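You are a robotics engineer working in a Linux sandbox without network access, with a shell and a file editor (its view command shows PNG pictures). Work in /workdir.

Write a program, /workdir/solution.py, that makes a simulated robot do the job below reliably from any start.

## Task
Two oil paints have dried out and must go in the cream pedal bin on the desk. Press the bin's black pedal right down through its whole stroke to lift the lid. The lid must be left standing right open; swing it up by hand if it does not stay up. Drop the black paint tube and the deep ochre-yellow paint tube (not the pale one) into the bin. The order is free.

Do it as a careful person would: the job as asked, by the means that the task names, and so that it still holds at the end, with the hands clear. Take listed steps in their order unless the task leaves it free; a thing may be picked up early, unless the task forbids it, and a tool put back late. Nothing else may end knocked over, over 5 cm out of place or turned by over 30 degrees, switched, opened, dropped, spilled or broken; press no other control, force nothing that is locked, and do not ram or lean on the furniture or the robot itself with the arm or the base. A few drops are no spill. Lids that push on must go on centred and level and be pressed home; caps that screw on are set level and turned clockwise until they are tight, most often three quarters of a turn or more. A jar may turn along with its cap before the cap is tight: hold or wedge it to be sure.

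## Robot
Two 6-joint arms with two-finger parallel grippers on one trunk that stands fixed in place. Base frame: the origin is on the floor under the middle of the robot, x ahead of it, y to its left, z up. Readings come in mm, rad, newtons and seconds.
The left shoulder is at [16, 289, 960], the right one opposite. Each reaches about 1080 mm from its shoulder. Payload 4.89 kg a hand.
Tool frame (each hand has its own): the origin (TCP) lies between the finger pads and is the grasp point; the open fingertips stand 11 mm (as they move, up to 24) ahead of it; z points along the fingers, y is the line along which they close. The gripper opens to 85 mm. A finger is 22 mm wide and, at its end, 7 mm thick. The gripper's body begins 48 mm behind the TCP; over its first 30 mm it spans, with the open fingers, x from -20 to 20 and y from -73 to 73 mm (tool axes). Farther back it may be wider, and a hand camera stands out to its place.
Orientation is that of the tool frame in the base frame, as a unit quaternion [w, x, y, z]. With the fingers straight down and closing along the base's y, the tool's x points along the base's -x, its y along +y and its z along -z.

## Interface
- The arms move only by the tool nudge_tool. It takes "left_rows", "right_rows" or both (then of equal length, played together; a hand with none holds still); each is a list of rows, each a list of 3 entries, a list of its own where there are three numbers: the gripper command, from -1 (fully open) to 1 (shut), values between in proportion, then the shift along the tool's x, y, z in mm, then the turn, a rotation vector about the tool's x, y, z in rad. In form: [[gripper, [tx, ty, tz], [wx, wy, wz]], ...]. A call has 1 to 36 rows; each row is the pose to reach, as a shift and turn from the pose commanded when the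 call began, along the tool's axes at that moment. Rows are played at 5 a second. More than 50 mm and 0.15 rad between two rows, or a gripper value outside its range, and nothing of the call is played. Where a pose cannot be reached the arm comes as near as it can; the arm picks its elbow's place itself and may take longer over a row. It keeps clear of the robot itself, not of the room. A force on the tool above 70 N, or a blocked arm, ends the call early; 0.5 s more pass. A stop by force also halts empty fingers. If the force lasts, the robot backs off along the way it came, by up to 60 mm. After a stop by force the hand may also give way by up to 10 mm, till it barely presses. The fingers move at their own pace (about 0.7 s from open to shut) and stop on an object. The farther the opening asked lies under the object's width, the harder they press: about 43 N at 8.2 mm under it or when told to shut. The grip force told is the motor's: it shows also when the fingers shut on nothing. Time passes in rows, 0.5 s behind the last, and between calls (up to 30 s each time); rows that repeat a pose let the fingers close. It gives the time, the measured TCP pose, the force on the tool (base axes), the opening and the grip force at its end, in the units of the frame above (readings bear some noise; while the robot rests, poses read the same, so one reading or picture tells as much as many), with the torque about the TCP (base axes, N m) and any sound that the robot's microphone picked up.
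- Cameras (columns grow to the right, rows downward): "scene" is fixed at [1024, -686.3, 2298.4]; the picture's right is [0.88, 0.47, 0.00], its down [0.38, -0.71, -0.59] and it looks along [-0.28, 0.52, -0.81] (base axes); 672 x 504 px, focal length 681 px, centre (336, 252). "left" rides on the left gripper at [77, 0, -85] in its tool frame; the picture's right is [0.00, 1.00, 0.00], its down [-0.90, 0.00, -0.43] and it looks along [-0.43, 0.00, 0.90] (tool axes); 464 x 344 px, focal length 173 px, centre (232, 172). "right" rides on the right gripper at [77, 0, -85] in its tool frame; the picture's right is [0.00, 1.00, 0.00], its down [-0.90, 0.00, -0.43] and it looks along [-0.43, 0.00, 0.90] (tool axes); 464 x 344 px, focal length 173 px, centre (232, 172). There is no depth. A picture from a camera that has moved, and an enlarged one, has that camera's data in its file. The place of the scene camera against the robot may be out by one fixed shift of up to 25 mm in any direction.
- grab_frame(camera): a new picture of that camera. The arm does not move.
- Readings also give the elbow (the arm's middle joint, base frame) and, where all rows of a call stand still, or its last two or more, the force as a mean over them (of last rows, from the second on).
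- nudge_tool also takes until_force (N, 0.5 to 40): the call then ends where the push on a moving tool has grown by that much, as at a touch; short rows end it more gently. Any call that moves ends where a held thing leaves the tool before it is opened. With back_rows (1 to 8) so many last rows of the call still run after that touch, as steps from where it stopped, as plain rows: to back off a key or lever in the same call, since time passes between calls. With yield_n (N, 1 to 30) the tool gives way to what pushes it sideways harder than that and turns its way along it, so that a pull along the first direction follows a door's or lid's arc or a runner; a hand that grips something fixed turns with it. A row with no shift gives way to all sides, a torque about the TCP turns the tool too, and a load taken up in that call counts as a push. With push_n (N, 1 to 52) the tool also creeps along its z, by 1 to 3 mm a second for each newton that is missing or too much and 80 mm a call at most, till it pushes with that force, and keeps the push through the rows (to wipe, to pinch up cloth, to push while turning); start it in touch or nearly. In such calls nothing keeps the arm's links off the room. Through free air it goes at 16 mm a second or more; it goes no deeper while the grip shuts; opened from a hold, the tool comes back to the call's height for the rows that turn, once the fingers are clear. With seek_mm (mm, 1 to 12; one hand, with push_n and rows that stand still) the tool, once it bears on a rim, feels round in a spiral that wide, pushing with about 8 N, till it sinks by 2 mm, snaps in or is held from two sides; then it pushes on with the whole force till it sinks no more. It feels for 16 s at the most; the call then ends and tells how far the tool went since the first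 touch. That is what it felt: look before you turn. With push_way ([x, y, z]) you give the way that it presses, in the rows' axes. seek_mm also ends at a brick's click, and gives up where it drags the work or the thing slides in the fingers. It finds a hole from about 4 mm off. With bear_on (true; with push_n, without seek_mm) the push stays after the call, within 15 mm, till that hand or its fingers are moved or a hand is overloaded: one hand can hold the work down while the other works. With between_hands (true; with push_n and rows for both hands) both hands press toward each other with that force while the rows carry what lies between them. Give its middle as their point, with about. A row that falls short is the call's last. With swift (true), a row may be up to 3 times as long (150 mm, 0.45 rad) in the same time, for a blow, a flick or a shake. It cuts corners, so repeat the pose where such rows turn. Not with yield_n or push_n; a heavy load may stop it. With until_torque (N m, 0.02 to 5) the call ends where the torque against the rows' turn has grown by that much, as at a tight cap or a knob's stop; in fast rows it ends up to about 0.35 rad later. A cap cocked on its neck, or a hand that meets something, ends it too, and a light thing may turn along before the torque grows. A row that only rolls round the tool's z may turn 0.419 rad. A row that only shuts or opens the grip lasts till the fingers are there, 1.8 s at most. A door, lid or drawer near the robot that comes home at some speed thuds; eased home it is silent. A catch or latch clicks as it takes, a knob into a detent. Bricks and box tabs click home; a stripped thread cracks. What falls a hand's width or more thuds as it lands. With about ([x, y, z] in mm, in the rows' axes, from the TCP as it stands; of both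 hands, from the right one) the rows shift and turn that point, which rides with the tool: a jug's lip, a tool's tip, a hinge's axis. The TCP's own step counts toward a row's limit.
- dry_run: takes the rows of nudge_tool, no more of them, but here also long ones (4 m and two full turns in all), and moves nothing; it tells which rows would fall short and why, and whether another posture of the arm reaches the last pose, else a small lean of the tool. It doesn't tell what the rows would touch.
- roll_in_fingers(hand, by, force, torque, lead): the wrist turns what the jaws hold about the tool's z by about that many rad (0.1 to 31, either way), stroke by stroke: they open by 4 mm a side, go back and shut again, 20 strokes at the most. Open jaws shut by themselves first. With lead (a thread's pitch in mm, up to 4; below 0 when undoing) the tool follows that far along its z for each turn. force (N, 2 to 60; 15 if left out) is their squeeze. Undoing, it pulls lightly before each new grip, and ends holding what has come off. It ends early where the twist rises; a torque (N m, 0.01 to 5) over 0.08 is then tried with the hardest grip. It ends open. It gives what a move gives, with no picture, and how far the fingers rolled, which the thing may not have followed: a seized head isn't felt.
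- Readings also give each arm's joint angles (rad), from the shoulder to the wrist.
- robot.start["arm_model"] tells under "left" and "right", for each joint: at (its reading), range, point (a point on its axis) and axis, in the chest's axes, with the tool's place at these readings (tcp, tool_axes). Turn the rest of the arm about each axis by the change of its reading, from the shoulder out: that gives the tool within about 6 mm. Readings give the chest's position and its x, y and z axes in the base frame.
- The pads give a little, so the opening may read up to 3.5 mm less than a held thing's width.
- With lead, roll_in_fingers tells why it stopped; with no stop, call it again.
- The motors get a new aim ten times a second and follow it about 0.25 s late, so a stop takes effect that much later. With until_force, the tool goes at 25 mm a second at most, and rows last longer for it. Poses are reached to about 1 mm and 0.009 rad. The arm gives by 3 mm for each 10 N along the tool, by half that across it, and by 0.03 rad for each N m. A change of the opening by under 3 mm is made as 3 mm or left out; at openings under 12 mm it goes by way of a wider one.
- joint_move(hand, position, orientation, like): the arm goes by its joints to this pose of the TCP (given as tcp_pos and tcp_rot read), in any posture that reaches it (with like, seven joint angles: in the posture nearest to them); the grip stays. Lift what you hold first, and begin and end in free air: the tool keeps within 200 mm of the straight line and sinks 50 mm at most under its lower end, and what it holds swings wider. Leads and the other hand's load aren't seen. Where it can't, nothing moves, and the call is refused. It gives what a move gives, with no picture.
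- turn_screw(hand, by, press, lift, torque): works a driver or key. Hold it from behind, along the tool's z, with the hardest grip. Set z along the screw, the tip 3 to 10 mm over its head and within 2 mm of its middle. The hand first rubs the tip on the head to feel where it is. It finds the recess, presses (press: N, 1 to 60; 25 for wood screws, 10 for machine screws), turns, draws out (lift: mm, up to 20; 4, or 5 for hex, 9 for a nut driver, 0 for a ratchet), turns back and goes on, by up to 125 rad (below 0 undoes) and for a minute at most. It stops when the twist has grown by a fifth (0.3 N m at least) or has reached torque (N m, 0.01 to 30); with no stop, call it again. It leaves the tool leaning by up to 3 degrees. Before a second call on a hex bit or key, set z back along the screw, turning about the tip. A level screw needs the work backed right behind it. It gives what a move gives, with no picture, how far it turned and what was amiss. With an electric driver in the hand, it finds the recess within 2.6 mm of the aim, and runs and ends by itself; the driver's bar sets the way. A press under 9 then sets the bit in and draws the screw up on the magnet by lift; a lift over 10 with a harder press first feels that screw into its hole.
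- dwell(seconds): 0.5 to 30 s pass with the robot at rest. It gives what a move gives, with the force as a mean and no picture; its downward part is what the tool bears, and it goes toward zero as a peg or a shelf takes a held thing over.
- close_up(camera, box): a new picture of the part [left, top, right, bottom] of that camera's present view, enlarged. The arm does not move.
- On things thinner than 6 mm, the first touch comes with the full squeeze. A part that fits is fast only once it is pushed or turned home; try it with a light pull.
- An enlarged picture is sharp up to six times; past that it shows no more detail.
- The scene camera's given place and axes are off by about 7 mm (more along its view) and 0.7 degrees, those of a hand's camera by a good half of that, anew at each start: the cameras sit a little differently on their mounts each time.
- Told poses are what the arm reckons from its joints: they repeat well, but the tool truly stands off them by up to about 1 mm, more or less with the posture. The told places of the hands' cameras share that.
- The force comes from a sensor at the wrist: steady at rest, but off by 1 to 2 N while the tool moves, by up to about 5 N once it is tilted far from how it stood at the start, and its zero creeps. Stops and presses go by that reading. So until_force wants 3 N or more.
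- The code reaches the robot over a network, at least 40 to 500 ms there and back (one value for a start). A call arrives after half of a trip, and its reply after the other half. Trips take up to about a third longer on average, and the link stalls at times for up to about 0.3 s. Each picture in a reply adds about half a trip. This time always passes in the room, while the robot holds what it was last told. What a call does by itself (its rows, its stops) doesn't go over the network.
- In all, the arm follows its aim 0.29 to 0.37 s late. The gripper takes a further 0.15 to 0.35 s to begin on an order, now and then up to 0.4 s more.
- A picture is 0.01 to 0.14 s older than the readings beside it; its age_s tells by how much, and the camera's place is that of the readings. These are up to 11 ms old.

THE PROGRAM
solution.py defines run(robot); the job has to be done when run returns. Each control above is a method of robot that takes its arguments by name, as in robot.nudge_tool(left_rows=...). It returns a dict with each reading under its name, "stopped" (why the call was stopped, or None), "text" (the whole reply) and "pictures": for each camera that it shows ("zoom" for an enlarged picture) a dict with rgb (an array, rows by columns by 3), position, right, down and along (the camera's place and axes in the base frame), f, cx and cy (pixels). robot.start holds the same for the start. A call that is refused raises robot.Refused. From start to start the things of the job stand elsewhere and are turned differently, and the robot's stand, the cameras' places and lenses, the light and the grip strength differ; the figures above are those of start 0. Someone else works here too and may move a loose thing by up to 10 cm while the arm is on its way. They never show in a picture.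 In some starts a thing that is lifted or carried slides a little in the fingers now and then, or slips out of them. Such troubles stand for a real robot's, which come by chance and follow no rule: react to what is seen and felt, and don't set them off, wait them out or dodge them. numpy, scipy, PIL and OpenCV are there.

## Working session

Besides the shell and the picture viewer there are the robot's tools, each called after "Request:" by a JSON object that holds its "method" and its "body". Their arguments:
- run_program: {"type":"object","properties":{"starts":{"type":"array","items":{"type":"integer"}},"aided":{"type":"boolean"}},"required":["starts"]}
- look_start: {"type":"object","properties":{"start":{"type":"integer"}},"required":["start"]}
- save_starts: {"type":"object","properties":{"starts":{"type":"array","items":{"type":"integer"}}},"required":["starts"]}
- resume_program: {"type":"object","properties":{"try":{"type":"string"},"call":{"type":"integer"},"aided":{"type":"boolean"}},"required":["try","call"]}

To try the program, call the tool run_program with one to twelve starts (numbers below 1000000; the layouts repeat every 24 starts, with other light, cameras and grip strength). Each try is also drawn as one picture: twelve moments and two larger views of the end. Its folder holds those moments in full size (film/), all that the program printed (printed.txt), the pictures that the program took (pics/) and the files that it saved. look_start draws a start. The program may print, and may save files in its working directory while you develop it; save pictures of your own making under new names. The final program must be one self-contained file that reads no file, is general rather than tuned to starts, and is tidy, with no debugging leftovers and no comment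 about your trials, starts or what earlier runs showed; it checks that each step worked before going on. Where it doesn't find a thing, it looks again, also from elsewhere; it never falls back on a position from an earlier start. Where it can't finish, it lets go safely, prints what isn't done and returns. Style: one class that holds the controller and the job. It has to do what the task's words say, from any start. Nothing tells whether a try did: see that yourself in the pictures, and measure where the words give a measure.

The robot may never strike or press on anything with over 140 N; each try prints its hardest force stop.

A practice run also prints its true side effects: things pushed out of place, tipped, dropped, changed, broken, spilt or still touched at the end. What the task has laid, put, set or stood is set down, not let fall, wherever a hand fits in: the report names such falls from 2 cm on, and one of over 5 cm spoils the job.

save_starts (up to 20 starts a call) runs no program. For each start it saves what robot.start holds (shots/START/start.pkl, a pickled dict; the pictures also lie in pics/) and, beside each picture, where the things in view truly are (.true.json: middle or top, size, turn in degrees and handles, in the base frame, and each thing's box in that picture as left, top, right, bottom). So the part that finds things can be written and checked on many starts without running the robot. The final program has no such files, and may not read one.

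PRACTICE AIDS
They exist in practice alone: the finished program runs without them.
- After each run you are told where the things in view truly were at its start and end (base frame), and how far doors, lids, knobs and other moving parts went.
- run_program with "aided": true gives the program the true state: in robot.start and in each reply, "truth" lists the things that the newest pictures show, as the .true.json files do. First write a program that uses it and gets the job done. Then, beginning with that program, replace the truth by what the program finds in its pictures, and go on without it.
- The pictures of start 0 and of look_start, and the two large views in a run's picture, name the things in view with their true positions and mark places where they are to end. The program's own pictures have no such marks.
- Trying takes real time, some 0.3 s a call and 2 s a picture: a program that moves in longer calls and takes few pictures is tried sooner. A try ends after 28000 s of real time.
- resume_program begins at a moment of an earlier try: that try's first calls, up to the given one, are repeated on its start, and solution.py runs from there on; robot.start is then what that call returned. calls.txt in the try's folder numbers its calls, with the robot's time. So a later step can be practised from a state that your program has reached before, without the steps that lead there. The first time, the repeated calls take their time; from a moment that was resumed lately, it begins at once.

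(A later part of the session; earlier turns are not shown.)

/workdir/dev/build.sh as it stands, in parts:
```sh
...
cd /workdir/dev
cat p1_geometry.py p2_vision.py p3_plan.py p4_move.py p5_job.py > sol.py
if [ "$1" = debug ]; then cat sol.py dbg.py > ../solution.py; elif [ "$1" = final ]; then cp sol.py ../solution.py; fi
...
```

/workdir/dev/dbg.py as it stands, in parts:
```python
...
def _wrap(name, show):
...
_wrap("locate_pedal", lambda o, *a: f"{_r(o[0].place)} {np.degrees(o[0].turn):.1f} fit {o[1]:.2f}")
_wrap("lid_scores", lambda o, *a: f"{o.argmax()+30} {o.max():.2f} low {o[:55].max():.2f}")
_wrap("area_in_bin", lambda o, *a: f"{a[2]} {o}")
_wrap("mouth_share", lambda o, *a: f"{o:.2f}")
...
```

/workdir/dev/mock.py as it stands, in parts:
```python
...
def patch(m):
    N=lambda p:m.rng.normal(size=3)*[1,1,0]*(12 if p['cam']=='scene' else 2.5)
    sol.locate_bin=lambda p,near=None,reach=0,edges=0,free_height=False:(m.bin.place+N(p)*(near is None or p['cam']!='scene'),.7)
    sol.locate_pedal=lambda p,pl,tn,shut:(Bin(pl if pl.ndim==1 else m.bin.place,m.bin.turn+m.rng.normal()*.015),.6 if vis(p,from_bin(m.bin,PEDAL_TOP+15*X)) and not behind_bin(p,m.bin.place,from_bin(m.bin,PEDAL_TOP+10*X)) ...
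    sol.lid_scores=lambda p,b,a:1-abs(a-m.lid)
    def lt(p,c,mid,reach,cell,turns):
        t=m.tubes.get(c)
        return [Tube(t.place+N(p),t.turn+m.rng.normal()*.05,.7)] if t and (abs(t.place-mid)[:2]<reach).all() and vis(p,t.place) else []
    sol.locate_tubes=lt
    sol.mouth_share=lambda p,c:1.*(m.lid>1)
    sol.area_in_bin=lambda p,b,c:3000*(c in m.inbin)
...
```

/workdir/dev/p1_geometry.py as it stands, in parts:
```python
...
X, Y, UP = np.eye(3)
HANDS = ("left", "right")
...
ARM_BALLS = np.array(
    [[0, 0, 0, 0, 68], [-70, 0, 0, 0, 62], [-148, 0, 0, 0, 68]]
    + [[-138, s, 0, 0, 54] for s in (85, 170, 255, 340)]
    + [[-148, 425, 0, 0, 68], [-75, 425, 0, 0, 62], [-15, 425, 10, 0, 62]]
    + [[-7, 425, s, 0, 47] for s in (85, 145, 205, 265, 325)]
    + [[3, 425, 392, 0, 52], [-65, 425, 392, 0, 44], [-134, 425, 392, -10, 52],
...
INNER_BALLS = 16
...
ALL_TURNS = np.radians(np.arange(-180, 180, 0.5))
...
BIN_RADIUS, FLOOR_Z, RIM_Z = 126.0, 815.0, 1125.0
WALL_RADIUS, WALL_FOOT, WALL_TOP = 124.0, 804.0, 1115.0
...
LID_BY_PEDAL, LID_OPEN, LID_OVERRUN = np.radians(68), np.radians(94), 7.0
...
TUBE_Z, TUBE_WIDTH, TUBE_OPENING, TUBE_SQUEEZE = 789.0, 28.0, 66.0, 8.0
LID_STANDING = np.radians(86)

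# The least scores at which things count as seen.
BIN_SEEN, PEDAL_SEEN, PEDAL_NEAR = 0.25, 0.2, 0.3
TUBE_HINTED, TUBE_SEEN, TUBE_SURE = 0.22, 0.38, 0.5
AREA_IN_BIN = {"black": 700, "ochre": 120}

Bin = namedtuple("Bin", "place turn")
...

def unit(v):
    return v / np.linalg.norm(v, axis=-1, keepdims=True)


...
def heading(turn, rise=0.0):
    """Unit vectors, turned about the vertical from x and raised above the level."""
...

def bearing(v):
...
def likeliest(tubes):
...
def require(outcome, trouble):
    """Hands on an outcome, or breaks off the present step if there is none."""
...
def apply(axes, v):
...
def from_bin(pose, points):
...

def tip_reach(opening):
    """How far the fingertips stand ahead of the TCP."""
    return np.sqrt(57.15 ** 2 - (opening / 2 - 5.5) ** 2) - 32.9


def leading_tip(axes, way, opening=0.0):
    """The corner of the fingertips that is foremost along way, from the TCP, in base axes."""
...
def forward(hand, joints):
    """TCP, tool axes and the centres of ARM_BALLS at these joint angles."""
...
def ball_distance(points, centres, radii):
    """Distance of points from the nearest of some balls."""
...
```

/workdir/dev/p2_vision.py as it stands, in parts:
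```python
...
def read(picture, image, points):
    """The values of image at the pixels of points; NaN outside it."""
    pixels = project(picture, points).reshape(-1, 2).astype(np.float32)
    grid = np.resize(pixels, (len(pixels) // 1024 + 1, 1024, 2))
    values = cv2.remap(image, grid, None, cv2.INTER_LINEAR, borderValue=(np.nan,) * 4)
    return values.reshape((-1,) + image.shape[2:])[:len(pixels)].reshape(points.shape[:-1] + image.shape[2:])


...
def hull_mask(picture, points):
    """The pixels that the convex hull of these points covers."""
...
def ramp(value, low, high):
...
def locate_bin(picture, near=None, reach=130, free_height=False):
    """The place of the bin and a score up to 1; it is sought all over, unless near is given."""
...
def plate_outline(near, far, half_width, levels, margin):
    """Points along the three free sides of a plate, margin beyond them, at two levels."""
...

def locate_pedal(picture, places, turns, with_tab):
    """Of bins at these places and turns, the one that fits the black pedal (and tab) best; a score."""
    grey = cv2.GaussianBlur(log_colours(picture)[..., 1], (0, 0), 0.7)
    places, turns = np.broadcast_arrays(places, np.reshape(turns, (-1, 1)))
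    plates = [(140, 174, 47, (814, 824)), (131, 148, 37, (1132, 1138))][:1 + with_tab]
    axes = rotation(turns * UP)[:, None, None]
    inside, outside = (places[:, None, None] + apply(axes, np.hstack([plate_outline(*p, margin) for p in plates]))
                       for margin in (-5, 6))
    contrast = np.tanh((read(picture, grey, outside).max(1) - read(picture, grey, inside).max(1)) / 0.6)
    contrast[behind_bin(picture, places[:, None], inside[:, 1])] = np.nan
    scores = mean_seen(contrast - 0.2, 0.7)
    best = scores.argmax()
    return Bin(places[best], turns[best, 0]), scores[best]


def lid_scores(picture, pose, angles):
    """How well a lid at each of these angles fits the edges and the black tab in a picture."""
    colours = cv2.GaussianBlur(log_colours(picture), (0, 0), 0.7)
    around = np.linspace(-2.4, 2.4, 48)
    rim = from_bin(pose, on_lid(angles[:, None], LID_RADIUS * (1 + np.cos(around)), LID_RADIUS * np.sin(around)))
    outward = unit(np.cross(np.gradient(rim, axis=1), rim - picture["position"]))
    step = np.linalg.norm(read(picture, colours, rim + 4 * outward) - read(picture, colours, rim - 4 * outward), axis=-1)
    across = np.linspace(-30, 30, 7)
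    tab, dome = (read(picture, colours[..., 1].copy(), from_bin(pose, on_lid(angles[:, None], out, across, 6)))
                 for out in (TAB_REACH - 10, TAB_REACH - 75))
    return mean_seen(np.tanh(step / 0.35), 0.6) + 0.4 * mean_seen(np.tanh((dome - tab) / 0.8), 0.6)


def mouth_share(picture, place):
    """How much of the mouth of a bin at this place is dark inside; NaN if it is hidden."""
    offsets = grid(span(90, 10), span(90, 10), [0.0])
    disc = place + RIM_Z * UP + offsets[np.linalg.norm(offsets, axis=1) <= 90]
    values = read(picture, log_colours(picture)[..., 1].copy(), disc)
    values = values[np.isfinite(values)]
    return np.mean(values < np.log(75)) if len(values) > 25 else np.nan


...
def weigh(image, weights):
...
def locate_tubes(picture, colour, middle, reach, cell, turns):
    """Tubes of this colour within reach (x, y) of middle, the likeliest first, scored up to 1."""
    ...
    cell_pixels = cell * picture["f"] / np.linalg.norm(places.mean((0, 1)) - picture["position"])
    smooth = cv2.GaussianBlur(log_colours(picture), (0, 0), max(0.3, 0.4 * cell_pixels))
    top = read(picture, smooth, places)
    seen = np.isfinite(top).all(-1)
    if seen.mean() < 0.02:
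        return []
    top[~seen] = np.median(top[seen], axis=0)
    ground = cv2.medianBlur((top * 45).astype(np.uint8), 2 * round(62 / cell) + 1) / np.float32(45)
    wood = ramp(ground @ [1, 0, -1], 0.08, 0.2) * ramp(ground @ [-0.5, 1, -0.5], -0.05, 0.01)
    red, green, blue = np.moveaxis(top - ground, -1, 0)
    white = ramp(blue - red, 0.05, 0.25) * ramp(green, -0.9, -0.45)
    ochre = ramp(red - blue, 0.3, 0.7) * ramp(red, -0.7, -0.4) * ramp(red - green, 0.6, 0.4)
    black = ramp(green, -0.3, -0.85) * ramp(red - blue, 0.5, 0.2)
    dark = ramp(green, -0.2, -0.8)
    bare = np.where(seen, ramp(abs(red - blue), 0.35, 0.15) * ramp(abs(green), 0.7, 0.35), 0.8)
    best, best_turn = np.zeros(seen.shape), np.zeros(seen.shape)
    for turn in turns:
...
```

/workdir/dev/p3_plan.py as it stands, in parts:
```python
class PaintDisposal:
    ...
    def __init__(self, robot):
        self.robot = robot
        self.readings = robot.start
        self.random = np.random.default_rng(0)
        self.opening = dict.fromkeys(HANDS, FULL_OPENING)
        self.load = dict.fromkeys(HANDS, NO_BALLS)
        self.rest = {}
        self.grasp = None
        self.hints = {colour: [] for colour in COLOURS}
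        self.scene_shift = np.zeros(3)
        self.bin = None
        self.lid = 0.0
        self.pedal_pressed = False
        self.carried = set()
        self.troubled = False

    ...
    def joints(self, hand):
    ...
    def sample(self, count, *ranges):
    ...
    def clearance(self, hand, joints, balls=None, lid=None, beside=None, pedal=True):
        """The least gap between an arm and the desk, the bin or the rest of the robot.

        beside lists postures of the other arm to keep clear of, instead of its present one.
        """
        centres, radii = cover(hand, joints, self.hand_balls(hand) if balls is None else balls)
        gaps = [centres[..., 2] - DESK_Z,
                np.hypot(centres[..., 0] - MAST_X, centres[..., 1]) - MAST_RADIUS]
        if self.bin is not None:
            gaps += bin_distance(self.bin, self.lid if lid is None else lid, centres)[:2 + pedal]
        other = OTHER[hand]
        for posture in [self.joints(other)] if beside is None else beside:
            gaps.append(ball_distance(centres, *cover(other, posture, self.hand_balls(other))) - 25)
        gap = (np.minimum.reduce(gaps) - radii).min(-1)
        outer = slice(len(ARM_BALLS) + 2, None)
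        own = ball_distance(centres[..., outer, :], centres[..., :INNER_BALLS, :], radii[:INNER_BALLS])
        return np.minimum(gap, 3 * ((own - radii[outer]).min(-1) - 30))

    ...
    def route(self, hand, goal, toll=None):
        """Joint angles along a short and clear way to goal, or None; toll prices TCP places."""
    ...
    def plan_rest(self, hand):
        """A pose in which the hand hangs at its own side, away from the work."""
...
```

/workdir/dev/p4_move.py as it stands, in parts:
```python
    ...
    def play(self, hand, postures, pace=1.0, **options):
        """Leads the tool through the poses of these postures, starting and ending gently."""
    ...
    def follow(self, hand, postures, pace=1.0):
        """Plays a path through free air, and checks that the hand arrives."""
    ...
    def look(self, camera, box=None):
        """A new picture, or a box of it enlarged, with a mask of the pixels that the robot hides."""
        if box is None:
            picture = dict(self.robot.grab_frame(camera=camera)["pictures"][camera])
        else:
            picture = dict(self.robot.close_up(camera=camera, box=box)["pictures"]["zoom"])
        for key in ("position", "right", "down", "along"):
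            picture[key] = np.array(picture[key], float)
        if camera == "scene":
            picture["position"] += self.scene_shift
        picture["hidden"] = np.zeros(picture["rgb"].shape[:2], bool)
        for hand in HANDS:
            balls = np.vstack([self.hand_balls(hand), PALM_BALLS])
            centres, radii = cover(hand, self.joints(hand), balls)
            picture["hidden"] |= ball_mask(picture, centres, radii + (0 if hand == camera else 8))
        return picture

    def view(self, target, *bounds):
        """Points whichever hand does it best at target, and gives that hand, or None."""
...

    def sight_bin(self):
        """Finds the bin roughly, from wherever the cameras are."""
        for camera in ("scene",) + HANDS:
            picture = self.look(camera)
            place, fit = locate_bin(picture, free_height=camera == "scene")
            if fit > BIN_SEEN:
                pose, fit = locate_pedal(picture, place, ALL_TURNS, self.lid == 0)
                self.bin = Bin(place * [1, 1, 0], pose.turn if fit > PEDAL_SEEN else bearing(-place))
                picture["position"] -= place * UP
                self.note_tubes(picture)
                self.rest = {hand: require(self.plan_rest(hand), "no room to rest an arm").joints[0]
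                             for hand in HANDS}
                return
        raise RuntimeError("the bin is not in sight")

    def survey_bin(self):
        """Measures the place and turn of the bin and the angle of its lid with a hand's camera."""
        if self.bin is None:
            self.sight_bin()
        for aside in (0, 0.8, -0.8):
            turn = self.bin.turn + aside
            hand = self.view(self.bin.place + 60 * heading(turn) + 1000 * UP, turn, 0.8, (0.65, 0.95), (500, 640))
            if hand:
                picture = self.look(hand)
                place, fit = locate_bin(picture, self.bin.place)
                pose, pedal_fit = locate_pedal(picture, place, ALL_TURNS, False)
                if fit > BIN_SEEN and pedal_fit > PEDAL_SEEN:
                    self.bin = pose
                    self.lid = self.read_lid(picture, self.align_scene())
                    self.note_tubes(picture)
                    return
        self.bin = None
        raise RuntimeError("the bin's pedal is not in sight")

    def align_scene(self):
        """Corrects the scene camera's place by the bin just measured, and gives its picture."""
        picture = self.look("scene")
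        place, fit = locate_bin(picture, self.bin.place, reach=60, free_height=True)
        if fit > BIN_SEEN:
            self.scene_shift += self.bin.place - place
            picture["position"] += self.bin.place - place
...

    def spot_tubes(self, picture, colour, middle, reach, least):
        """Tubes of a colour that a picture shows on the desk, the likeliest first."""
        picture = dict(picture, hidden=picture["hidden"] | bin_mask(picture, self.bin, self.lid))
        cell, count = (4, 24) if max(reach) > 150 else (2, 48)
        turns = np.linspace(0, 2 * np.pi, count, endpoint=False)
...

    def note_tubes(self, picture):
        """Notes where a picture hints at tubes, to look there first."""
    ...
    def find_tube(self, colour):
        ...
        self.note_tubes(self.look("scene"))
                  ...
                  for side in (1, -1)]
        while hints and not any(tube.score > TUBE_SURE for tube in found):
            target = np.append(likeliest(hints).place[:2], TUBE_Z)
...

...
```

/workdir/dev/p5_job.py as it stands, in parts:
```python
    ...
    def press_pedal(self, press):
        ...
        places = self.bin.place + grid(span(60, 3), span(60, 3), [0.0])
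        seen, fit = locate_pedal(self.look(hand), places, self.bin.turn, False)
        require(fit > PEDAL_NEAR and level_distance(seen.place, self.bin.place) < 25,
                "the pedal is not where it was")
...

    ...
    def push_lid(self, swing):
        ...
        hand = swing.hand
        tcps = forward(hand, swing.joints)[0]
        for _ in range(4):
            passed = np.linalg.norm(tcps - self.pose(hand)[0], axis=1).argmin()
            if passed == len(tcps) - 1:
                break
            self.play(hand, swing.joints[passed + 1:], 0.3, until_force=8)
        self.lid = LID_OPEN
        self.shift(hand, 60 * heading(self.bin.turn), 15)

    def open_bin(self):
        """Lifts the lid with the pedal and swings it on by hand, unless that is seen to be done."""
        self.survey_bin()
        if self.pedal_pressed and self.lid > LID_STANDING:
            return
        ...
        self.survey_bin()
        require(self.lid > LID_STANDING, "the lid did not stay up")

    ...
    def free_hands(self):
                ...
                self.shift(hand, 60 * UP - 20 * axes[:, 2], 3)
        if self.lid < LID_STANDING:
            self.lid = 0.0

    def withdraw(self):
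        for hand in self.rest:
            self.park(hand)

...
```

View /workdir/dev/v.png

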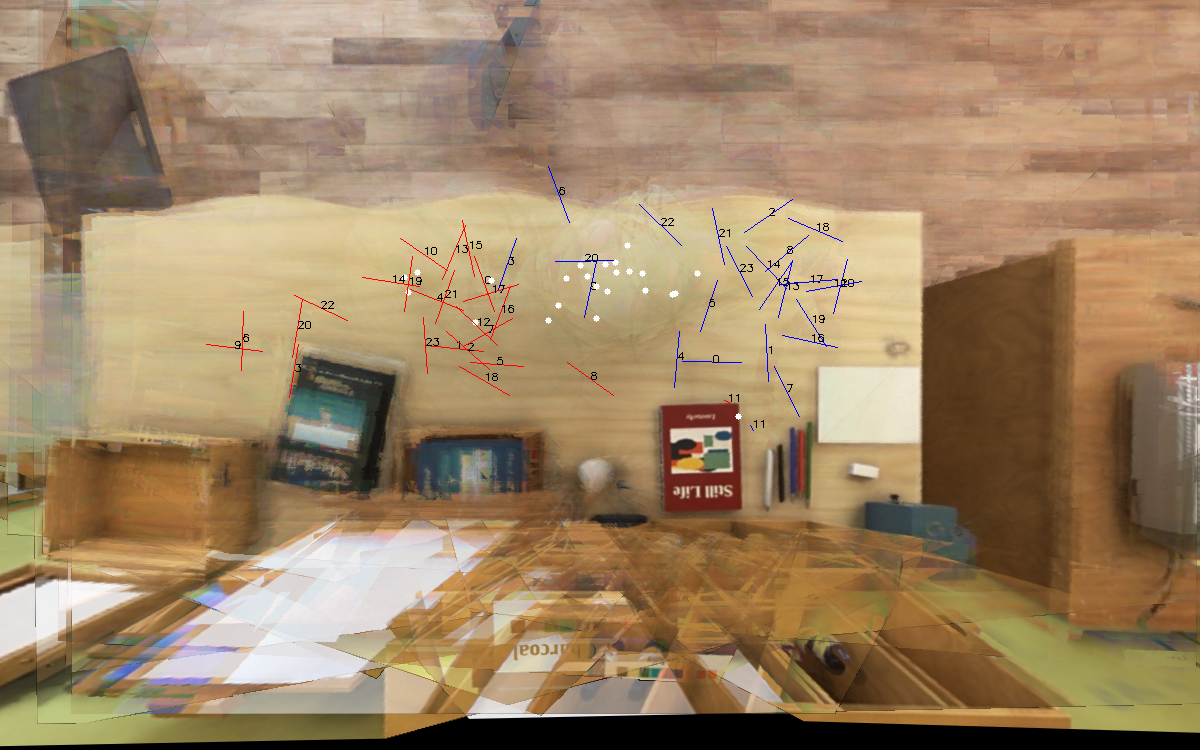

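```bash
cd /workdir/dev; python3 - <<'E'
def sub(f,*pairs):
    s=open(f).read()
    for a,b in pairs:
        assert s.count(a)==1,(f,a,s.count(a))
        s=s.replace(a,b)
    open(f,'w').write(s)
def cut(f,a,b,new=''):
    s=open(f).read();i=s.index(a);j=s.index(b,i);open(f,'w').write(s[:i]+new+s[j:])
sub('p1_geometry.py',("LID_STANDING = np.radians(86)\n",""),
 ("TUBE_HINTED, TUBE_SEEN, TUBE_SURE = 0.22, 0.38, 0.5\n","TUBE_HINTED, TUBE_SEEN, TUBE_SURE = 0.22, 0.35, {\"black\": 0.5, \"ochre\": 0.4}\n"))
cut('p2_vision.py','def lid_scores','def mouth_share')
sub('p3_plan.py',("        self.rest = {}\n","        self.rest = {hand: self.joints(hand) for hand in HANDS}\n"),
 ("        self.scene_shift = np.zeros(3)\n",""),("        self.carried = set()\n","        self.lid_swung = False\n        self.carried = set()\n"))
sub('p4_move.py',('''        if camera == "scene":
            picture["position"] += self.scene_shift
''',''),("tube.score > TUBE_SURE for","tube.score > TUBE_SURE[colour] for"))
cut('p4_move.py','    def sight_bin','    def spot_tubes','''    def sight_bin(self):
        """Finds the bin roughly: with the scene camera, or else with a hand's from high up."""
        for turn in (None, 0.0, 0.7, -0.7):
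            camera = "scene" if turn is None else self.view(
                800 * heading(turn) + 950 * UP, turn + np.pi, 0.5, (0.8, 1.1), (650, 800))
            if not camera:
                continue
            picture = self.look(camera)
            place, fit = locate_bin(picture, free_height=camera == "scene")
            if fit > BIN_SEEN:
                pose, fit = locate_pedal(picture, place, ALL_TURNS, with_tab=self.lid == 0)
                self.bin = Bin(place * [1, 1, 0], pose.turn if fit > PEDAL_SEEN else bearing(-place))
                picture["position"] -= place * UP
                self.note_tubes(picture)
                for hand in HANDS:
                    self.rest[hand] = require(self.plan_rest(hand), "no room for an arm").joints[0]
                return
        raise RuntimeError("the bin is not in sight")

    def survey_bin(self):
        """Measures the place and turn of the bin with a hand's camera, and sees if it is open."""
        if self.bin is None:
            self.sight_bin()
        for aside in (0, 0.8, -0.8):
            turn = self.bin.turn + aside
            target = self.bin.place + 60 * heading(turn) + 1000 * UP
            hand = self.view(target, turn, 0.8, (0.65, 0.95), (500, 640))
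            if not hand:
                continue
            picture = self.look(hand)
            place, fit = locate_bin(picture, self.bin.place)
            pose, pedal_fit = locate_pedal(picture, place, ALL_TURNS)
            share = mouth_share(picture, place)
            if fit > BIN_SEEN and pedal_fit > PEDAL_SEEN and np.isfinite(share):
                self.bin, self.lid = pose, LID_OPEN if share > 0.6 else 0.0
                self.lid_swung = self.lid_swung and share > 0.6
                self.note_tubes(picture)
                return
        self.bin = None
        raise RuntimeError("the bin's pedal is not in sight")

''')
sub('p2_vision.py',("def locate_pedal(picture, places, turns, with_tab):","def locate_pedal(picture, places, turns, with_tab=False):"))
sub('p5_job.py',("self.bin.turn, False)\n","self.bin.turn)\n"),
 ("        if self.lid < LID_STANDING:\n","        if not self.lid_swung:\n"),
 ("self.pedal_pressed and self.lid > LID_STANDING:","self.lid_swung:"),
 ('require(self.lid > LID_STANDING, "the lid did not stay up")','require(self.lid_swung, "the lid does not stand right open")'),
 ("        for hand in self.rest:\n","        for hand in HANDS:\n"),
 ('''            passed = np.linalg.norm(tcps - self.pose(hand)[0], axis=1).argmin()
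            if passed == len(tcps) - 1:
                break
            self.play(hand, swing.joints[passed + 1:], 0.3, until_force=8)
''','''            self.play(hand, swing.joints[passed + 1:], 0.3, until_force=8)
            passed = np.linalg.norm(tcps - self.pose(hand)[0], axis=1).argmin()
            self.lid_swung = passed == len(tcps) - 1
            if self.lid_swung:
                break
'''),
 ("        tcps = forward(hand, swing.joints)[0]\n","        tcps, passed = forward(hand, swing.joints)[0], 0\n"))
sub('dbg.py',('''_wrap("lid_scores", lambda o, *a: f"{o.argmax()+30} {o.max():.2f} low {o[:55].max():.2f}")\n''',''))
sub('mock.py',("lambda p,pl,tn,shut:","lambda p,pl,tn,with_tab=False:"))
E
./build.sh; awk 'length>100{print FILENAME": "FNR": "$0}' p?_*.py; for d in ../runs/015_*; do grep -A1 push_lid $d/log.txt | tail -1 | cut -c1-130; done
```

```text
p1_geometry.py: 238:     return 0.7 - np.minimum(*(leading_tip(axes, -UP, w)[..., 2] for w in (TUBE_WIDTH, TUBE_OPENING)))
p1_geometry.py: 243:     middle, axis = (tube.place - tcp) @ axes * [1, 0, 1], unit(heading(tube.turn) @ axes * [1, 0, 1])
p2_vision.py: 7:     local = (points - picture["position"]) @ np.array([picture[k] for k in ("right", "down", "along")]).T
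p2_vision.py: 8:     pixels = picture["f"] * local[..., :2] / np.maximum(local[..., 2:], 1) + [picture["cx"], picture["cy"]]
p2_vision.py: 17:     return values.reshape((-1,) + image.shape[2:])[:len(pixels)].reshape(points.shape[:-1] + image.shape[2:])
p2_vision.py: 35:             rim = centre + radius * (np.cos(around) * first + np.sin(around) * np.cross(unit(sight), first))
p2_vision.py: 121:     return ((np.hypot(probes[..., 0], probes[..., 1]) < WALL_RADIUS) & (probes[..., 2] < RIM_Z + 20)).any(-1)
p2_vision.py: 125:     """Of bins at these places and turns, the one that fits the black pedal (and tab) best; a score."""
p2_vision.py: 130:     inside, outside = (places[:, None, None] + apply(axes, np.hstack([plate_outline(*p, margin) for p in plates]))
p2_vision.py: 132:     contrast = np.tanh((read(picture, grey, outside).max(1) - read(picture, grey, inside).max(1)) / 0.6)
p2_vision.py: 156:     return np.any([hull_mask(picture, from_bin(pose, part)) for part in (body, disc, tab, pedal)], 0)
p2_vision.py: 199:         unevenness = np.sqrt(abs(weigh(ground[..., 1] ** 2, around) - weigh(ground[..., 1], around) ** 2))
p3_plan.py: 29:         return np.array(self.readings[hand + "_tcp_pos"]), Rotation.from_quat([x, y, z, w]).as_matrix()
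p3_plan.py: 57:         own = ball_distance(centres[..., outer, :], centres[..., :INNER_BALLS, :], radii[:INNER_BALLS])
p3_plan.py: 60:     def best_stroke(self, hand, tcps, axes, cost, origin=None, least=10, ample=40, beside=None, **scene):
p3_plan.py: 94:             return np.clip(start + t * (goal - start) + np.sin(np.pi * t * [1, 2, 3]) @ bends, low, high)
p3_plan.py: 130:         """Poses of the shut hand: clear of the pedal, over it, on it and at the end of its stroke."""
p3_plan.py: 131:         lean, tilt, roll, across = self.sample(2500, (-1.4, 1.4), (0.3, 1.1), (-np.pi, np.pi), (-20, 20))
p4_move.py: 46:         require(self.play(hand, postures, pace), f"the {hand} arm was stopped: {self.readings['stopped']}")
p4_move.py: 52:             self.follow(hand, require(self.route(hand, goal, toll), f"no clear way for the {hand} arm"), pace)
p4_move.py: 68:         """A new picture, or a box of it enlarged, with a mask of the pixels that the robot hides."""
p4_move.py: 98:                 self.bin = Bin(place * [1, 1, 0], pose.turn if fit > PEDAL_SEEN else bearing(-place))
p4_move.py: 133:         return [tube for tube in locate_tubes(picture, colour, middle, reach, cell, turns) if tube.score > least]
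p5_job.py: 114:             before, tube = tube, require(likeliest(tubes), f"the {colour} tube is not below the hand")
  #15 t41.7 l rows13 p[844.9, 212.1, 1340.2] F[-0.9, -1.5, 3.4] o0.0/34.5 stopped in row 13 (left hand): the force on the tool cha
  #15 t41.1 l rows10 p[1021.8, 70.7, 1271.4] F[-2.0, -2.0, -0.7] o0.0/19.9 
  #14 t40.9 l rows14 p[915.6, 287.4, 1352.7] F[6.1, 1.9, -4.9] o0.0/25.9 stopped in row 13 (left hand): the force on the tool chan
  #15 t44.1 r rows14 p[900.2, 66.0, 1350.8] F[-1.5, -1.3, -5.3] o0.0/27.2 stopped in row 14 (right hand): the force on the tool ch
  #15 t41.4 l rows11 p[787.4, -283.7, 1296.9] F[-2.0, 1.8, 0.4] o0.0/35.3 stopped in row 11 (left hand): the force on the tool cha
  #16 t47.0 r rows14 p[894.6, 79.8, 1351.3] F[-2.4, -0.3, -1.5] o0.0/25.5 stopped in row 14 (right hand): the force on the tool ch
  #15 t38.8 l rows14 p[853.5, 214.4, 1353.0] F[-0.8, -1.9, 0.9] o0.0/30.4 stopped in row 14 (left hand): the force on the tool cha
  #15 t60.3 l rows36 p[664.7, 625.4, 1388.8] F[-2.0, 1.6, -1.1] o0.0/24.2 
```

```bash
cd /workdir/dev; python3 - <<'E'
def sub(f,*pairs):
    s=open(f).read()
    for a,b in pairs:
        assert s.count(a)==1,(f,a,s.count(a))
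        s=s.replace(a,b)
    open(f,'w').write(s)
sub('p1_geometry.py',
('''    return 0.7 - np.minimum(*(leading_tip(axes, -UP, w)[..., 2] for w in (TUBE_WIDTH, TUBE_OPENING)))
''','''    tips = [leading_tip(axes, -UP, opening)[..., 2] for opening in (TUBE_WIDTH, TUBE_OPENING)]
    return 0.7 - np.minimum(*tips)
'''),
('''    middle, axis = (tube.place - tcp) @ axes * [1, 0, 1], unit(heading(tube.turn) @ axes * [1, 0, 1])
''','''    middle = (tube.place - tcp) @ axes * [1, 0, 1]
    axis = unit(heading(tube.turn) @ axes * [1, 0, 1])
'''),
('''def unit(v):''','''# -------------------------------------------------------------------- small helpers

def unit(v):'''),
('''def tip_reach(opening):''','''# -------------------------------------------------------------------- the robot and the room

def tip_reach(opening):'''))
sub('p2_vision.py',
('''    local = (points - picture["position"]) @ np.array([picture[k] for k in ("right", "down", "along")]).T
    pixels = picture["f"] * local[..., :2] / np.maximum(local[..., 2:], 1) + [picture["cx"], picture["cy"]]
    return np.where(local[..., 2:] > 1, pixels - 0.5, -1e4)
''','''    axes = np.column_stack([picture["right"], picture["down"], picture["along"]])
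    local = (points - picture["position"]) @ axes
    pixels = picture["f"] * local[..., :2] / np.maximum(local[..., 2:], 1)
    return np.where(local[..., 2:] > 1, pixels + [picture["cx"] - 0.5, picture["cy"] - 0.5], -1e4)
'''),
('''    grid = np.resize(pixels, (len(pixels) // 1024 + 1, 1024, 2))
    values = cv2.remap(image, grid, None, cv2.INTER_LINEAR, borderValue=(np.nan,) * 4)
    return values.reshape((-1,) + image.shape[2:])[:len(pixels)].reshape(points.shape[:-1] + image.shape[2:])
''','''    sheet = np.resize(pixels, (len(pixels) // 1024 + 1, 1024, 2))
    values = cv2.remap(image, sheet, None, cv2.INTER_LINEAR, borderValue=(np.nan,) * 4)
    channels = image.shape[2:]
    return values.reshape((-1,) + channels)[:len(pixels)].reshape(points.shape[:-1] + channels)
'''),
('''            rim = centre + radius * (np.cos(around) * first + np.sin(around) * np.cross(unit(sight), first))
''','''            second = np.cross(unit(sight), first)
            rim = centre + radius * (np.cos(around) * first + np.sin(around) * second)
'''),
('''    return ((np.hypot(probes[..., 0], probes[..., 1]) < WALL_RADIUS) & (probes[..., 2] < RIM_Z + 20)).any(-1)
''','''    x, y, z = np.moveaxis(probes, -1, 0)
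    return ((np.hypot(x, y) < WALL_RADIUS) & (z < RIM_Z + 20)).any(-1)
'''),
('''"""Of bins at these places and turns, the one that fits the black pedal (and tab) best; a score."""''','''"""Of bins at these places and turns, the one whose black pedal (and tab) fit best; a score."""'''),
('''    inside, outside = (places[:, None, None] + apply(axes, np.hstack([plate_outline(*p, margin) for p in plates]))
                       for margin in (-5, 6))
    contrast = np.tanh((read(picture, grey, outside).max(1) - read(picture, grey, inside).max(1)) / 0.6)
''','''    outlines = (np.hstack([plate_outline(*p, margin) for p in plates]) for margin in (-5, 6))
    inside, outside = (places[:, None, None] + apply(axes, outline) for outline in outlines)
    black, ground = (read(picture, grey, points).max(1) for points in (inside, outside))
    contrast = np.tanh((ground - black) / 0.6)
'''),
('''    return np.any([hull_mask(picture, from_bin(pose, part)) for part in (body, disc, tab, pedal)], 0)
''','''    masks = [hull_mask(picture, from_bin(pose, part)) for part in (body, disc, tab, pedal)]
    return np.any(masks, 0)
'''),
('''        unevenness = np.sqrt(abs(weigh(ground[..., 1] ** 2, around) - weigh(ground[..., 1], around) ** 2))
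''','''        unevenness = np.sqrt(abs(weigh(level ** 2, around) - weigh(level, around) ** 2))
'''),
('''    wood = ramp(ground @''','''    level = ground[..., 1]
    wood = ramp(ground @'''))
sub('p3_plan.py',
('''        return np.array(self.readings[hand + "_tcp_pos"]), Rotation.from_quat([x, y, z, w]).as_matrix()
''','''        axes = Rotation.from_quat([x, y, z, w]).as_matrix()
        return np.array(self.readings[hand + "_tcp_pos"]), axes
'''),
('''        outer = slice(len(ARM_BALLS) + 2, None)
        own = ball_distance(centres[..., outer, :], centres[..., :INNER_BALLS, :], radii[:INNER_BALLS])
''','''        inner, outer = slice(INNER_BALLS), slice(len(ARM_BALLS) + 2, None)
        own = ball_distance(centres[..., outer, :], centres[..., inner, :], radii[inner])
'''),
('''least=10, ample=40, beside=None, **scene):''','''least=10, ample=40, beside=None,
                    **scene):'''),
('''            return np.clip(start + t * (goal - start) + np.sin(np.pi * t * [1, 2, 3]) @ bends, low, high)
''','''            detour = np.sin(np.pi * t * [1, 2, 3]) @ bends
            return np.clip(start + t * (goal - start) + detour, low, high)
'''),
('''clear of the pedal, over it, on it and at the end of its stroke."""''','''clear of the pedal, over it, on it and right down."""'''),
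('''        lean, tilt, roll, across = self.sample(2500, (-1.4''','''        lean, tilt, roll, across = self.sample(
            2500, (-1.4'''))
sub('p4_move.py',
('''        require(self.play(hand, postures, pace), f"the {hand} arm was stopped: {self.readings['stopped']}")
''','''        arrived = self.play(hand, postures, pace)
        require(arrived, f"the {hand} arm was stopped ({self.readings['stopped']})")
'''),
('''            self.follow(hand, require(self.route(hand, goal, toll), f"no clear way for the {hand} arm"), pace)
''','''            postures = require(self.route(hand, goal, toll), f"no clear way for the {hand} arm")
            self.follow(hand, postures, pace)
'''),
('''"""A new picture, or a box of it enlarged, with a mask of the pixels that the robot hides."""''','''"""A new picture, or a box of it enlarged, with a mask of what the robot hides."""'''),
('''                self.bin = Bin(place * [1, 1, 0], pose.turn if fit > PEDAL_SEEN else bearing(-place))
''','''                turn = pose.turn if fit > PEDAL_SEEN else bearing(-place)
                self.bin = Bin(place * [1, 1, 0], turn)
'''),
('''        for turn in (None, 0.0, 0.7, -0.7):
            camera = "scene" if turn is None else self.view(
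                800 * heading(turn) + 950 * UP, turn + np.pi, 0.5, (0.8, 1.1), (650, 800))
''','''        for way in (None, 0.0, 0.7, -0.7):
            camera = "scene" if way is None else self.view(
                800 * heading(way) + 950 * UP, way + np.pi, 0.5, (0.8, 1.1), (650, 800))
'''),
('''        return [tube for tube in locate_tubes(picture, colour, middle, reach, cell, turns) if tube.score > least]
''','''        tubes = locate_tubes(picture, colour, middle, reach, cell, turns)
        return [tube for tube in tubes if tube.score > least]
'''))
sub('p5_job.py',
('''            before, tube = tube, require(likeliest(tubes), f"the {colour} tube is not below the hand")
''','''            before, tube = tube, require(likeliest(tubes), f"the {colour} tube is lost from sight")
'''),
("self.lid_swung = passed == len(tcps) - 1","self.lid_swung = passed >= len(tcps) - 2"))
E
./build.sh debug; awk 'length>100{print FILENAME": "FNR": "$0}' p?_*.py; export OMP_NUM_THREADS=1; (python3 mock.py 0 12 > m1.txt 2>&1 &); python3 mock.py 12 24 > m2.txt 2>&1; sleep 10; cat m1.txt m2.txt | grep -v "job is done" | grep -v "^[0-9]* OK.*[0-9] $" | uniq -c; grep -c OK m1.txt m2.txt
```

```text
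m1.txt:12
m2.txt:12
```

Request:
{"method": "run_program", "body": {"starts": [16,17,18,19,20,21,22,23], "aided": true}}

```text
start 16: the program ran to its end; ended at 135 s after 59 calls; force stops 0; side effects: none; picture: runs/016_start16/film.png
truly, at the start (base frame, mm): rag bin pedal middle [608.0, 135.0, 819.0], turned to -0.0 degrees (shut 0.0, open 6.0); rag bin lid middle [742.0, 70.0, 1143.0], turned to -0.0 degrees (shut 0.0, open 94.0); oil paint tube middle [886.0, 462.0, 792.0], turned 77.0 degrees; rag bin middle [743.0, 70.0, 952.0], turned -115.0 degrees; oil paint tube middle [823.0, -166.0, 792.0], turned 159.0 degrees
truly, at the end (base frame, mm): rag bin pedal middle [608.0, 135.0, 819.0], turned to -0.0 degrees (shut 0.0, open 6.0); rag bin lid middle [877.0, 6.0, 1254.0], turned to 94.0 degrees (shut 0.0, open 94.0); oil paint tube middle [742.0, 43.0, 816.0], turned 38.0 degrees; rag bin middle [743.0, 70.0, 952.0], turned -116.0 degrees; oil paint tube middle [832.0, 62.0, 812.0], turned -97.0 degrees
truly, parts that move: rag bin pedal turns from 0 (shut) to 6 (open) degrees: -0 at the start, -0 to 6.5 on the way, -0 at the end; rag bin lid turns from 0 (shut) to 94 (open) degrees: -0 at the start, -0 to 94 on the way, 94 at the end; desk first upper drawer slides from 0 (shut) to 336 (open) mm: 0 at the start, 0 to 0 on the way, 0 at the end; desk first lower drawer slides from 0 (shut) to 336 (open) mm: 0 at the start, 0 to 0 on the way, 0 at the end; sharpener shavings tray slides from 0 (shut) to 50 (open) mm: 0 at the start, 0 to 0 on the way, 0 at the end; table easel drawer slides from 0 (shut) to 120 (open) mm: 110 at the start, 110 to 110 on the way, 110 at the end
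The job is done.

start 17: the program ran to its end; ended at 164 s after 62 calls; force stops 0; side effects: none; picture: runs/016_start17/film.png
truly, at the start (base frame, mm): rag bin pedal middle [727.0, 282.0, 819.0], turned to -0.0 degrees (shut 0.0, open 6.0); rag bin lid middle [818.0, 164.0, 1143.0], turned to -0.0 degrees (shut 0.0, open 94.0); oil paint tube middle [796.0, 431.0, 792.0], turned -85.0 degrees; rag bin middle [819.0, 163.0, 952.0], turned -142.0 degrees; oil paint tube middle [815.0, -206.0, 792.0], turned 107.0 degrees
truly, at the end (base frame, mm): rag bin pedal middle [727.0, 282.0, 819.0], turned to -0.0 degrees (shut 0.0, open 6.0); rag bin lid middle [910.0, 46.0, 1254.0], turned to 94.0 degrees (shut 0.0, open 94.0); oil paint tube middle [846.0, 158.0, 816.0], turned -77.0 degrees; rag bin middle [819.0, 163.0, 952.0], turned -142.0 degrees; oil paint tube middle [810.0, 240.0, 818.0], turned 39.0 degrees
truly, parts that move: rag bin pedal turns from 0 (shut) to 6 (open) degrees: -0 at the start, -0 to 6.5 on the way, -0 at the end; rag bin lid turns from 0 (shut) to 94 (open) degrees: -0 at the start, -0 to 94 on the way, 94 at the end; desk first upper drawer slides from 0 (shut) to 336 (open) mm: 0 at the start, 0 to 0 on the way, 0 at the end; desk first lower drawer slides from 0 (shut) to 336 (open) mm: 0 at the start, 0 to 0 on the way, 0 at the end; desk second upper drawer slides from 0 (shut) to 336 (open) mm: 0 at the start, 0 to 0 on the way, 0 at the end; desk second lower drawer slides from 0 (shut) to 336 (open) mm: 0 at the start, 0 to 0 on the way, 0 at the end; table easel drawer slides from 0 (shut) to 120 (open) mm: 110 at the start, 110 to 110 on the way, 110 at the end
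The job is done.

start 18: the program ran to its end; ended at 193 s after 70 calls; force stops 0; side effects: none; picture: runs/016_start18/film.png
truly, at the start (base frame, mm): rag bin pedal middle [852.0, 26.0, 819.0], turned to -0.0 degrees (shut 0.0, open 6.0); rag bin lid middle [878.0, 173.0, 1143.0], turned to -0.0 degrees (shut 0.0, open 94.0); oil paint tube middle [757.0, 457.0, 792.0], turned 65.0 degrees; rag bin middle [878.0, 174.0, 952.0], turned -10.0 degrees; oil paint tube middle [1038.0, -197.0, 792.0], turned -121.0 degrees
truly, at the end (base frame, mm): rag bin pedal middle [852.0, 26.0, 819.0], turned to -0.0 degrees (shut 0.0, open 6.0); rag bin lid middle [904.0, 320.0, 1254.0], turned to 94.0 degrees (shut 0.0, open 94.0); oil paint tube middle [891.0, 207.0, 810.0], turned -11.0 degrees; rag bin middle [878.0, 174.0, 952.0], turned -10.0 degrees; oil paint tube middle [876.0, 158.0, 810.0], turned -51.0 degrees
truly, parts that move: rag bin pedal turns from 0 (shut) to 6 (open) degrees: -0 at the start, -0 to 6.5 on the way, -0 at the end; rag bin lid turns from 0 (shut) to 94 (open) degrees: -0 at the start, -0 to 94 on the way, 94 at the end; desk first upper drawer slides from 0 (shut) to 336 (open) mm: 0 at the start, 0 to 0 on the way, 0 at the end; desk first lower drawer slides from 0 (shut) to 336 (open) mm: 0 at the start, 0 to 0 on the way, 0 at the end; table easel drawer slides from 0 (shut) to 120 (open) mm: 110 at the start, 110 to 110 on the way, 110 at the end
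The job is done.

start 19: the program ran to its end; ended at 163 s after 63 calls; force stops 0; side effects: none; picture: runs/016_start19/film.png
truly, at the start (base frame, mm): rag bin pedal middle [696.0, 143.0, 819.0], turned to -0.0 degrees (shut 0.0, open 6.0); rag bin lid middle [799.0, 36.0, 1143.0], turned to -0.0 degrees (shut 0.0, open 94.0); oil paint tube middle [905.0, 406.0, 792.0], turned -147.0 degrees; rag bin middle [800.0, 35.0, 952.0], turned -136.0 degrees; oil paint tube middle [826.0, -414.0, 792.0], turned 171.0 degrees
truly, at the end (base frame, mm): rag bin pedal middle [696.0, 143.0, 819.0], turned to -0.0 degrees (shut 0.0, open 6.0); rag bin lid middle [903.0, -71.0, 1254.0], turned to 94.0 degrees (shut 0.0, open 94.0); oil paint tube middle [768.0, -51.0, 814.0], turned 162.0 degrees; rag bin middle [800.0, 35.0, 952.0], turned -136.0 degrees; oil paint tube middle [835.0, 79.0, 816.0], turned -147.0 degrees
truly, parts that move: rag bin pedal turns from 0 (shut) to 6 (open) degrees: -0 at the start, -0 to 6.5 on the way, -0 at the end; rag bin lid turns from 0 (shut) to 94 (open) degrees: -0 at the start, -0 to 94 on the way, 94 at the end; desk first upper drawer slides from 0 (shut) to 336 (open) mm: 0 at the start, 0 to 0 on the way, 0 at the end; desk first lower drawer slides from 0 (shut) to 336 (open) mm: 0 at the start, 0 to 0 on the way, 0 at the end; sharpener shavings tray slides from 0 (shut) to 50 (open) mm: 0 at the start, 0 to 0 on the way, 0 at the end; desk second upper drawer slides from 0 (shut) to 336 (open) mm: 0 at the start, 0 to 0 on the way, 0 at the end; desk second lower drawer slides from 0 (shut) to 336 (open) mm: 0 at the start, 0 to 0 on the way, 0 at the end; table easel drawer slides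 from 0 (shut) to 120 (open) mm: 110 at the start, 110 to 110 on the way, 110 at the end
The job is done.

start 20: the program ran to its end; ended at 268 s after 94 calls; force stops 0; side effects: none; picture: runs/016_start20/film.png
truly, at the start (base frame, mm): rag bin pedal middle [668.0, -13.0, 819.0], turned to -0.0 degrees (shut 0.0, open 6.0); rag bin lid middle [802.0, -78.0, 1143.0], turned to -0.0 degrees (shut 0.0, open 94.0); oil paint tube middle [783.0, 247.0, 792.0], turned 91.0 degrees; rag bin middle [803.0, -78.0, 952.0], turned -116.0 degrees; oil paint tube middle [911.0, -313.0, 792.0], turned -10.0 degrees
truly, at the end (base frame, mm): rag bin pedal middle [668.0, -13.0, 819.0], turned to -0.0 degrees (shut 0.0, open 6.0); rag bin lid middle [936.0, -142.0, 1254.0], turned to 94.0 degrees (shut 0.0, open 94.0); oil paint tube middle [862.0, -87.0, 810.0], turned -57.0 degrees; rag bin middle [803.0, -78.0, 952.0], turned -116.0 degrees; oil paint tube middle [757.0, -96.0, 809.0], turned -161.0 degrees
truly, parts that move: rag bin pedal turns from 0 (shut) to 6 (open) degrees: -0 at the start, -0 to 6.5 on the way, -0 at the end; rag bin lid turns from 0 (shut) to 94 (open) degrees: -0 at the start, -0 to 94 on the way, 94 at the end; desk first upper drawer slides from 0 (shut) to 336 (open) mm: 0 at the start, 0 to 0 on the way, 0 at the end; desk first lower drawer slides from 0 (shut) to 336 (open) mm: 0 at the start, 0 to 0 on the way, 0 at the end; table easel drawer slides from 0 (shut) to 120 (open) mm: 110 at the start, 110 to 110 on the way, 110 at the end; desk second upper drawer slides from 0 (shut) to 336 (open) mm: 0 at the start, 0 to 0 on the way, 0 at the end
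Trouble: the left arm was stopped (stopped in row 7 (left hand): the held thing left the tool; the commanded pose is now the measured one).
Trouble: the right arm was stopped (stopped in row 3 (right hand): the held thing left the tool; the commanded pose is now the measured one).
The job is done.

start 21: the program ran to its end; ended at 147 s after 57 calls; force stops 0; side effects: none; picture: runs/016_start21/film.png
truly, at the start (base frame, mm): rag bin pedal middle [795.0, 144.0, 819.0], turned to -0.0 degrees (shut 0.0, open 6.0); rag bin lid middle [933.0, 87.0, 1143.0], turned to -0.0 degrees (shut 0.0, open 94.0); oil paint tube middle [767.0, 333.0, 792.0], turned 12.0 degrees; rag bin middle [934.0, 87.0, 952.0], turned -112.0 degrees; oil paint tube middle [892.0, -218.0, 792.0], turned 160.0 degrees
truly, at the end (base frame, mm): rag bin pedal middle [796.0, 142.0, 819.0], turned to -0.0 degrees (shut 0.0, open 6.0); rag bin lid middle [1073.0, 32.0, 1254.0], turned to 94.0 degrees (shut 0.0, open 94.0); oil paint tube middle [986.0, 95.0, 816.0], turned 3.0 degrees; rag bin middle [935.0, 86.0, 952.0], turned -112.0 degrees; oil paint tube middle [984.0, 120.0, 832.0], turned 61.0 degrees
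truly, parts that move: rag bin pedal turns from 0 (shut) to 6 (open) degrees: -0 at the start, -0 to 6.5 on the way, -0 at the end; rag bin lid turns from 0 (shut) to 94 (open) degrees: -0 at the start, -0 to 94 on the way, 94 at the end; desk first upper drawer slides from 0 (shut) to 336 (open) mm: 0 at the start, 0 to 0 on the way, 0 at the end; desk first lower drawer slides from 0 (shut) to 336 (open) mm: 0 at the start, 0 to 0 on the way, 0 at the end; desk second upper drawer slides from 0 (shut) to 336 (open) mm: 0 at the start, 0 to 0 on the way, 0 at the end; desk second lower drawer slides from 0 (shut) to 336 (open) mm: 0 at the start, 0 to 0 on the way, 0 at the end; table easel drawer slides from 0 (shut) to 120 (open) mm: 110 at the start, 110 to 110 on the way, 110 at the end
The job is done.

start 22: the program ran to its end; ended at 165 s after 61 calls; force stops 0; side effects: none; picture: runs/016_start22/film.png
truly, at the start (base frame, mm): rag bin pedal middle [796.0, 115.0, 819.0], turned to -0.0 degrees (shut 0.0, open 6.0); rag bin lid middle [876.0, -10.0, 1143.0], turned to -0.0 degrees (shut 0.0, open 94.0); oil paint tube middle [771.0, 321.0, 792.0], turned -134.0 degrees; rag bin middle [877.0, -11.0, 952.0], turned -147.0 degrees; oil paint tube middle [929.0, -346.0, 792.0], turned -115.0 degrees
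truly, at the end (base frame, mm): rag bin pedal middle [796.0, 115.0, 819.0], turned to -0.0 degrees (shut 0.0, open 6.0); rag bin lid middle [957.0, -136.0, 1254.0], turned to 94.0 degrees (shut 0.0, open 94.0); oil paint tube middle [873.0, -46.0, 816.0], turned 3.0 degrees; rag bin middle [877.0, -11.0, 952.0], turned -147.0 degrees; oil paint tube middle [911.0, -1.0, 815.0], turned -121.0 degrees
truly, parts that move: rag bin pedal turns from 0 (shut) to 6 (open) degrees: -0 at the start, -0 to 6.5 on the way, -0 at the end; rag bin lid turns from 0 (shut) to 94 (open) degrees: -0 at the start, -0 to 94 on the way, 94 at the end; desk first upper drawer slides from 0 (shut) to 336 (open) mm: 0 at the start, 0 to 0 on the way, 0 at the end; desk first lower drawer slides from 0 (shut) to 336 (open) mm: 0 at the start, 0 to 0 on the way, 0 at the end; table easel drawer slides from 0 (shut) to 120 (open) mm: 110 at the start, 110 to 110 on the way, 110 at the end; desk second upper drawer slides from 0 (shut) to 336 (open) mm: 0 at the start, 0 to 0 on the way, 0 at the end; desk second lower drawer slides from 0 (shut) to 336 (open) mm: 0 at the start, 0 to 0 on the way, 0 at the end
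The job is done.

start 23: the program ran to its end; ended at 157 s after 60 calls; force stops 0; side effects: none; picture: runs/016_start23/film.png
truly, at the start (base frame, mm): rag bin pedal middle [821.0, -207.0, 819.0], turned to -0.0 degrees (shut 0.0, open 6.0); rag bin lid middle [938.0, -114.0, 1143.0], turned to -0.0 degrees (shut 0.0, open 94.0); oil paint tube middle [837.0, 271.0, 792.0], turned -152.0 degrees; rag bin middle [939.0, -113.0, 952.0], turned -52.0 degrees; oil paint tube middle [991.0, -360.0, 792.0], turned -176.0 degrees
truly, at the end (base frame, mm): rag bin pedal middle [821.0, -206.0, 819.0], turned to -0.0 degrees (shut 0.0, open 6.0); rag bin lid middle [1056.0, -22.0, 1254.0], turned to 94.0 degrees (shut 0.0, open 94.0); oil paint tube middle [971.0, -155.0, 816.0], turned 133.0 degrees; rag bin middle [939.0, -113.0, 952.0], turned -52.0 degrees; oil paint tube middle [934.0, -31.0, 816.0], turned -164.0 degrees
truly, parts that move: rag bin pedal turns from 0 (shut) to 6 (open) degrees: -0 at the start, -0 to 6.5 on the way, -0 at the end; rag bin lid turns from 0 (shut) to 94 (open) degrees: -0 at the start, -0 to 94 on the way, 94 at the end; desk second upper drawer slides from 0 (shut) to 336 (open) mm: 0 at the start, 0 to 0 on the way, 0 at the end; desk first upper drawer slides from 0 (shut) to 336 (open) mm: 0 at the start, 0 to 0 on the way, 0 at the end; desk first lower drawer slides from 0 (shut) to 336 (open) mm: 0 at the start, 0 to 0 on the way, 0 at the end; desk second lower drawer slides from 0 (shut) to 336 (open) mm: 0 at the start, 0 to 0 on the way, 0 at the end; table easel drawer slides from 0 (shut) to 120 (open) mm: 110 at the start, 110 to 110 on the way, 110 at the end
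The job is done.
```

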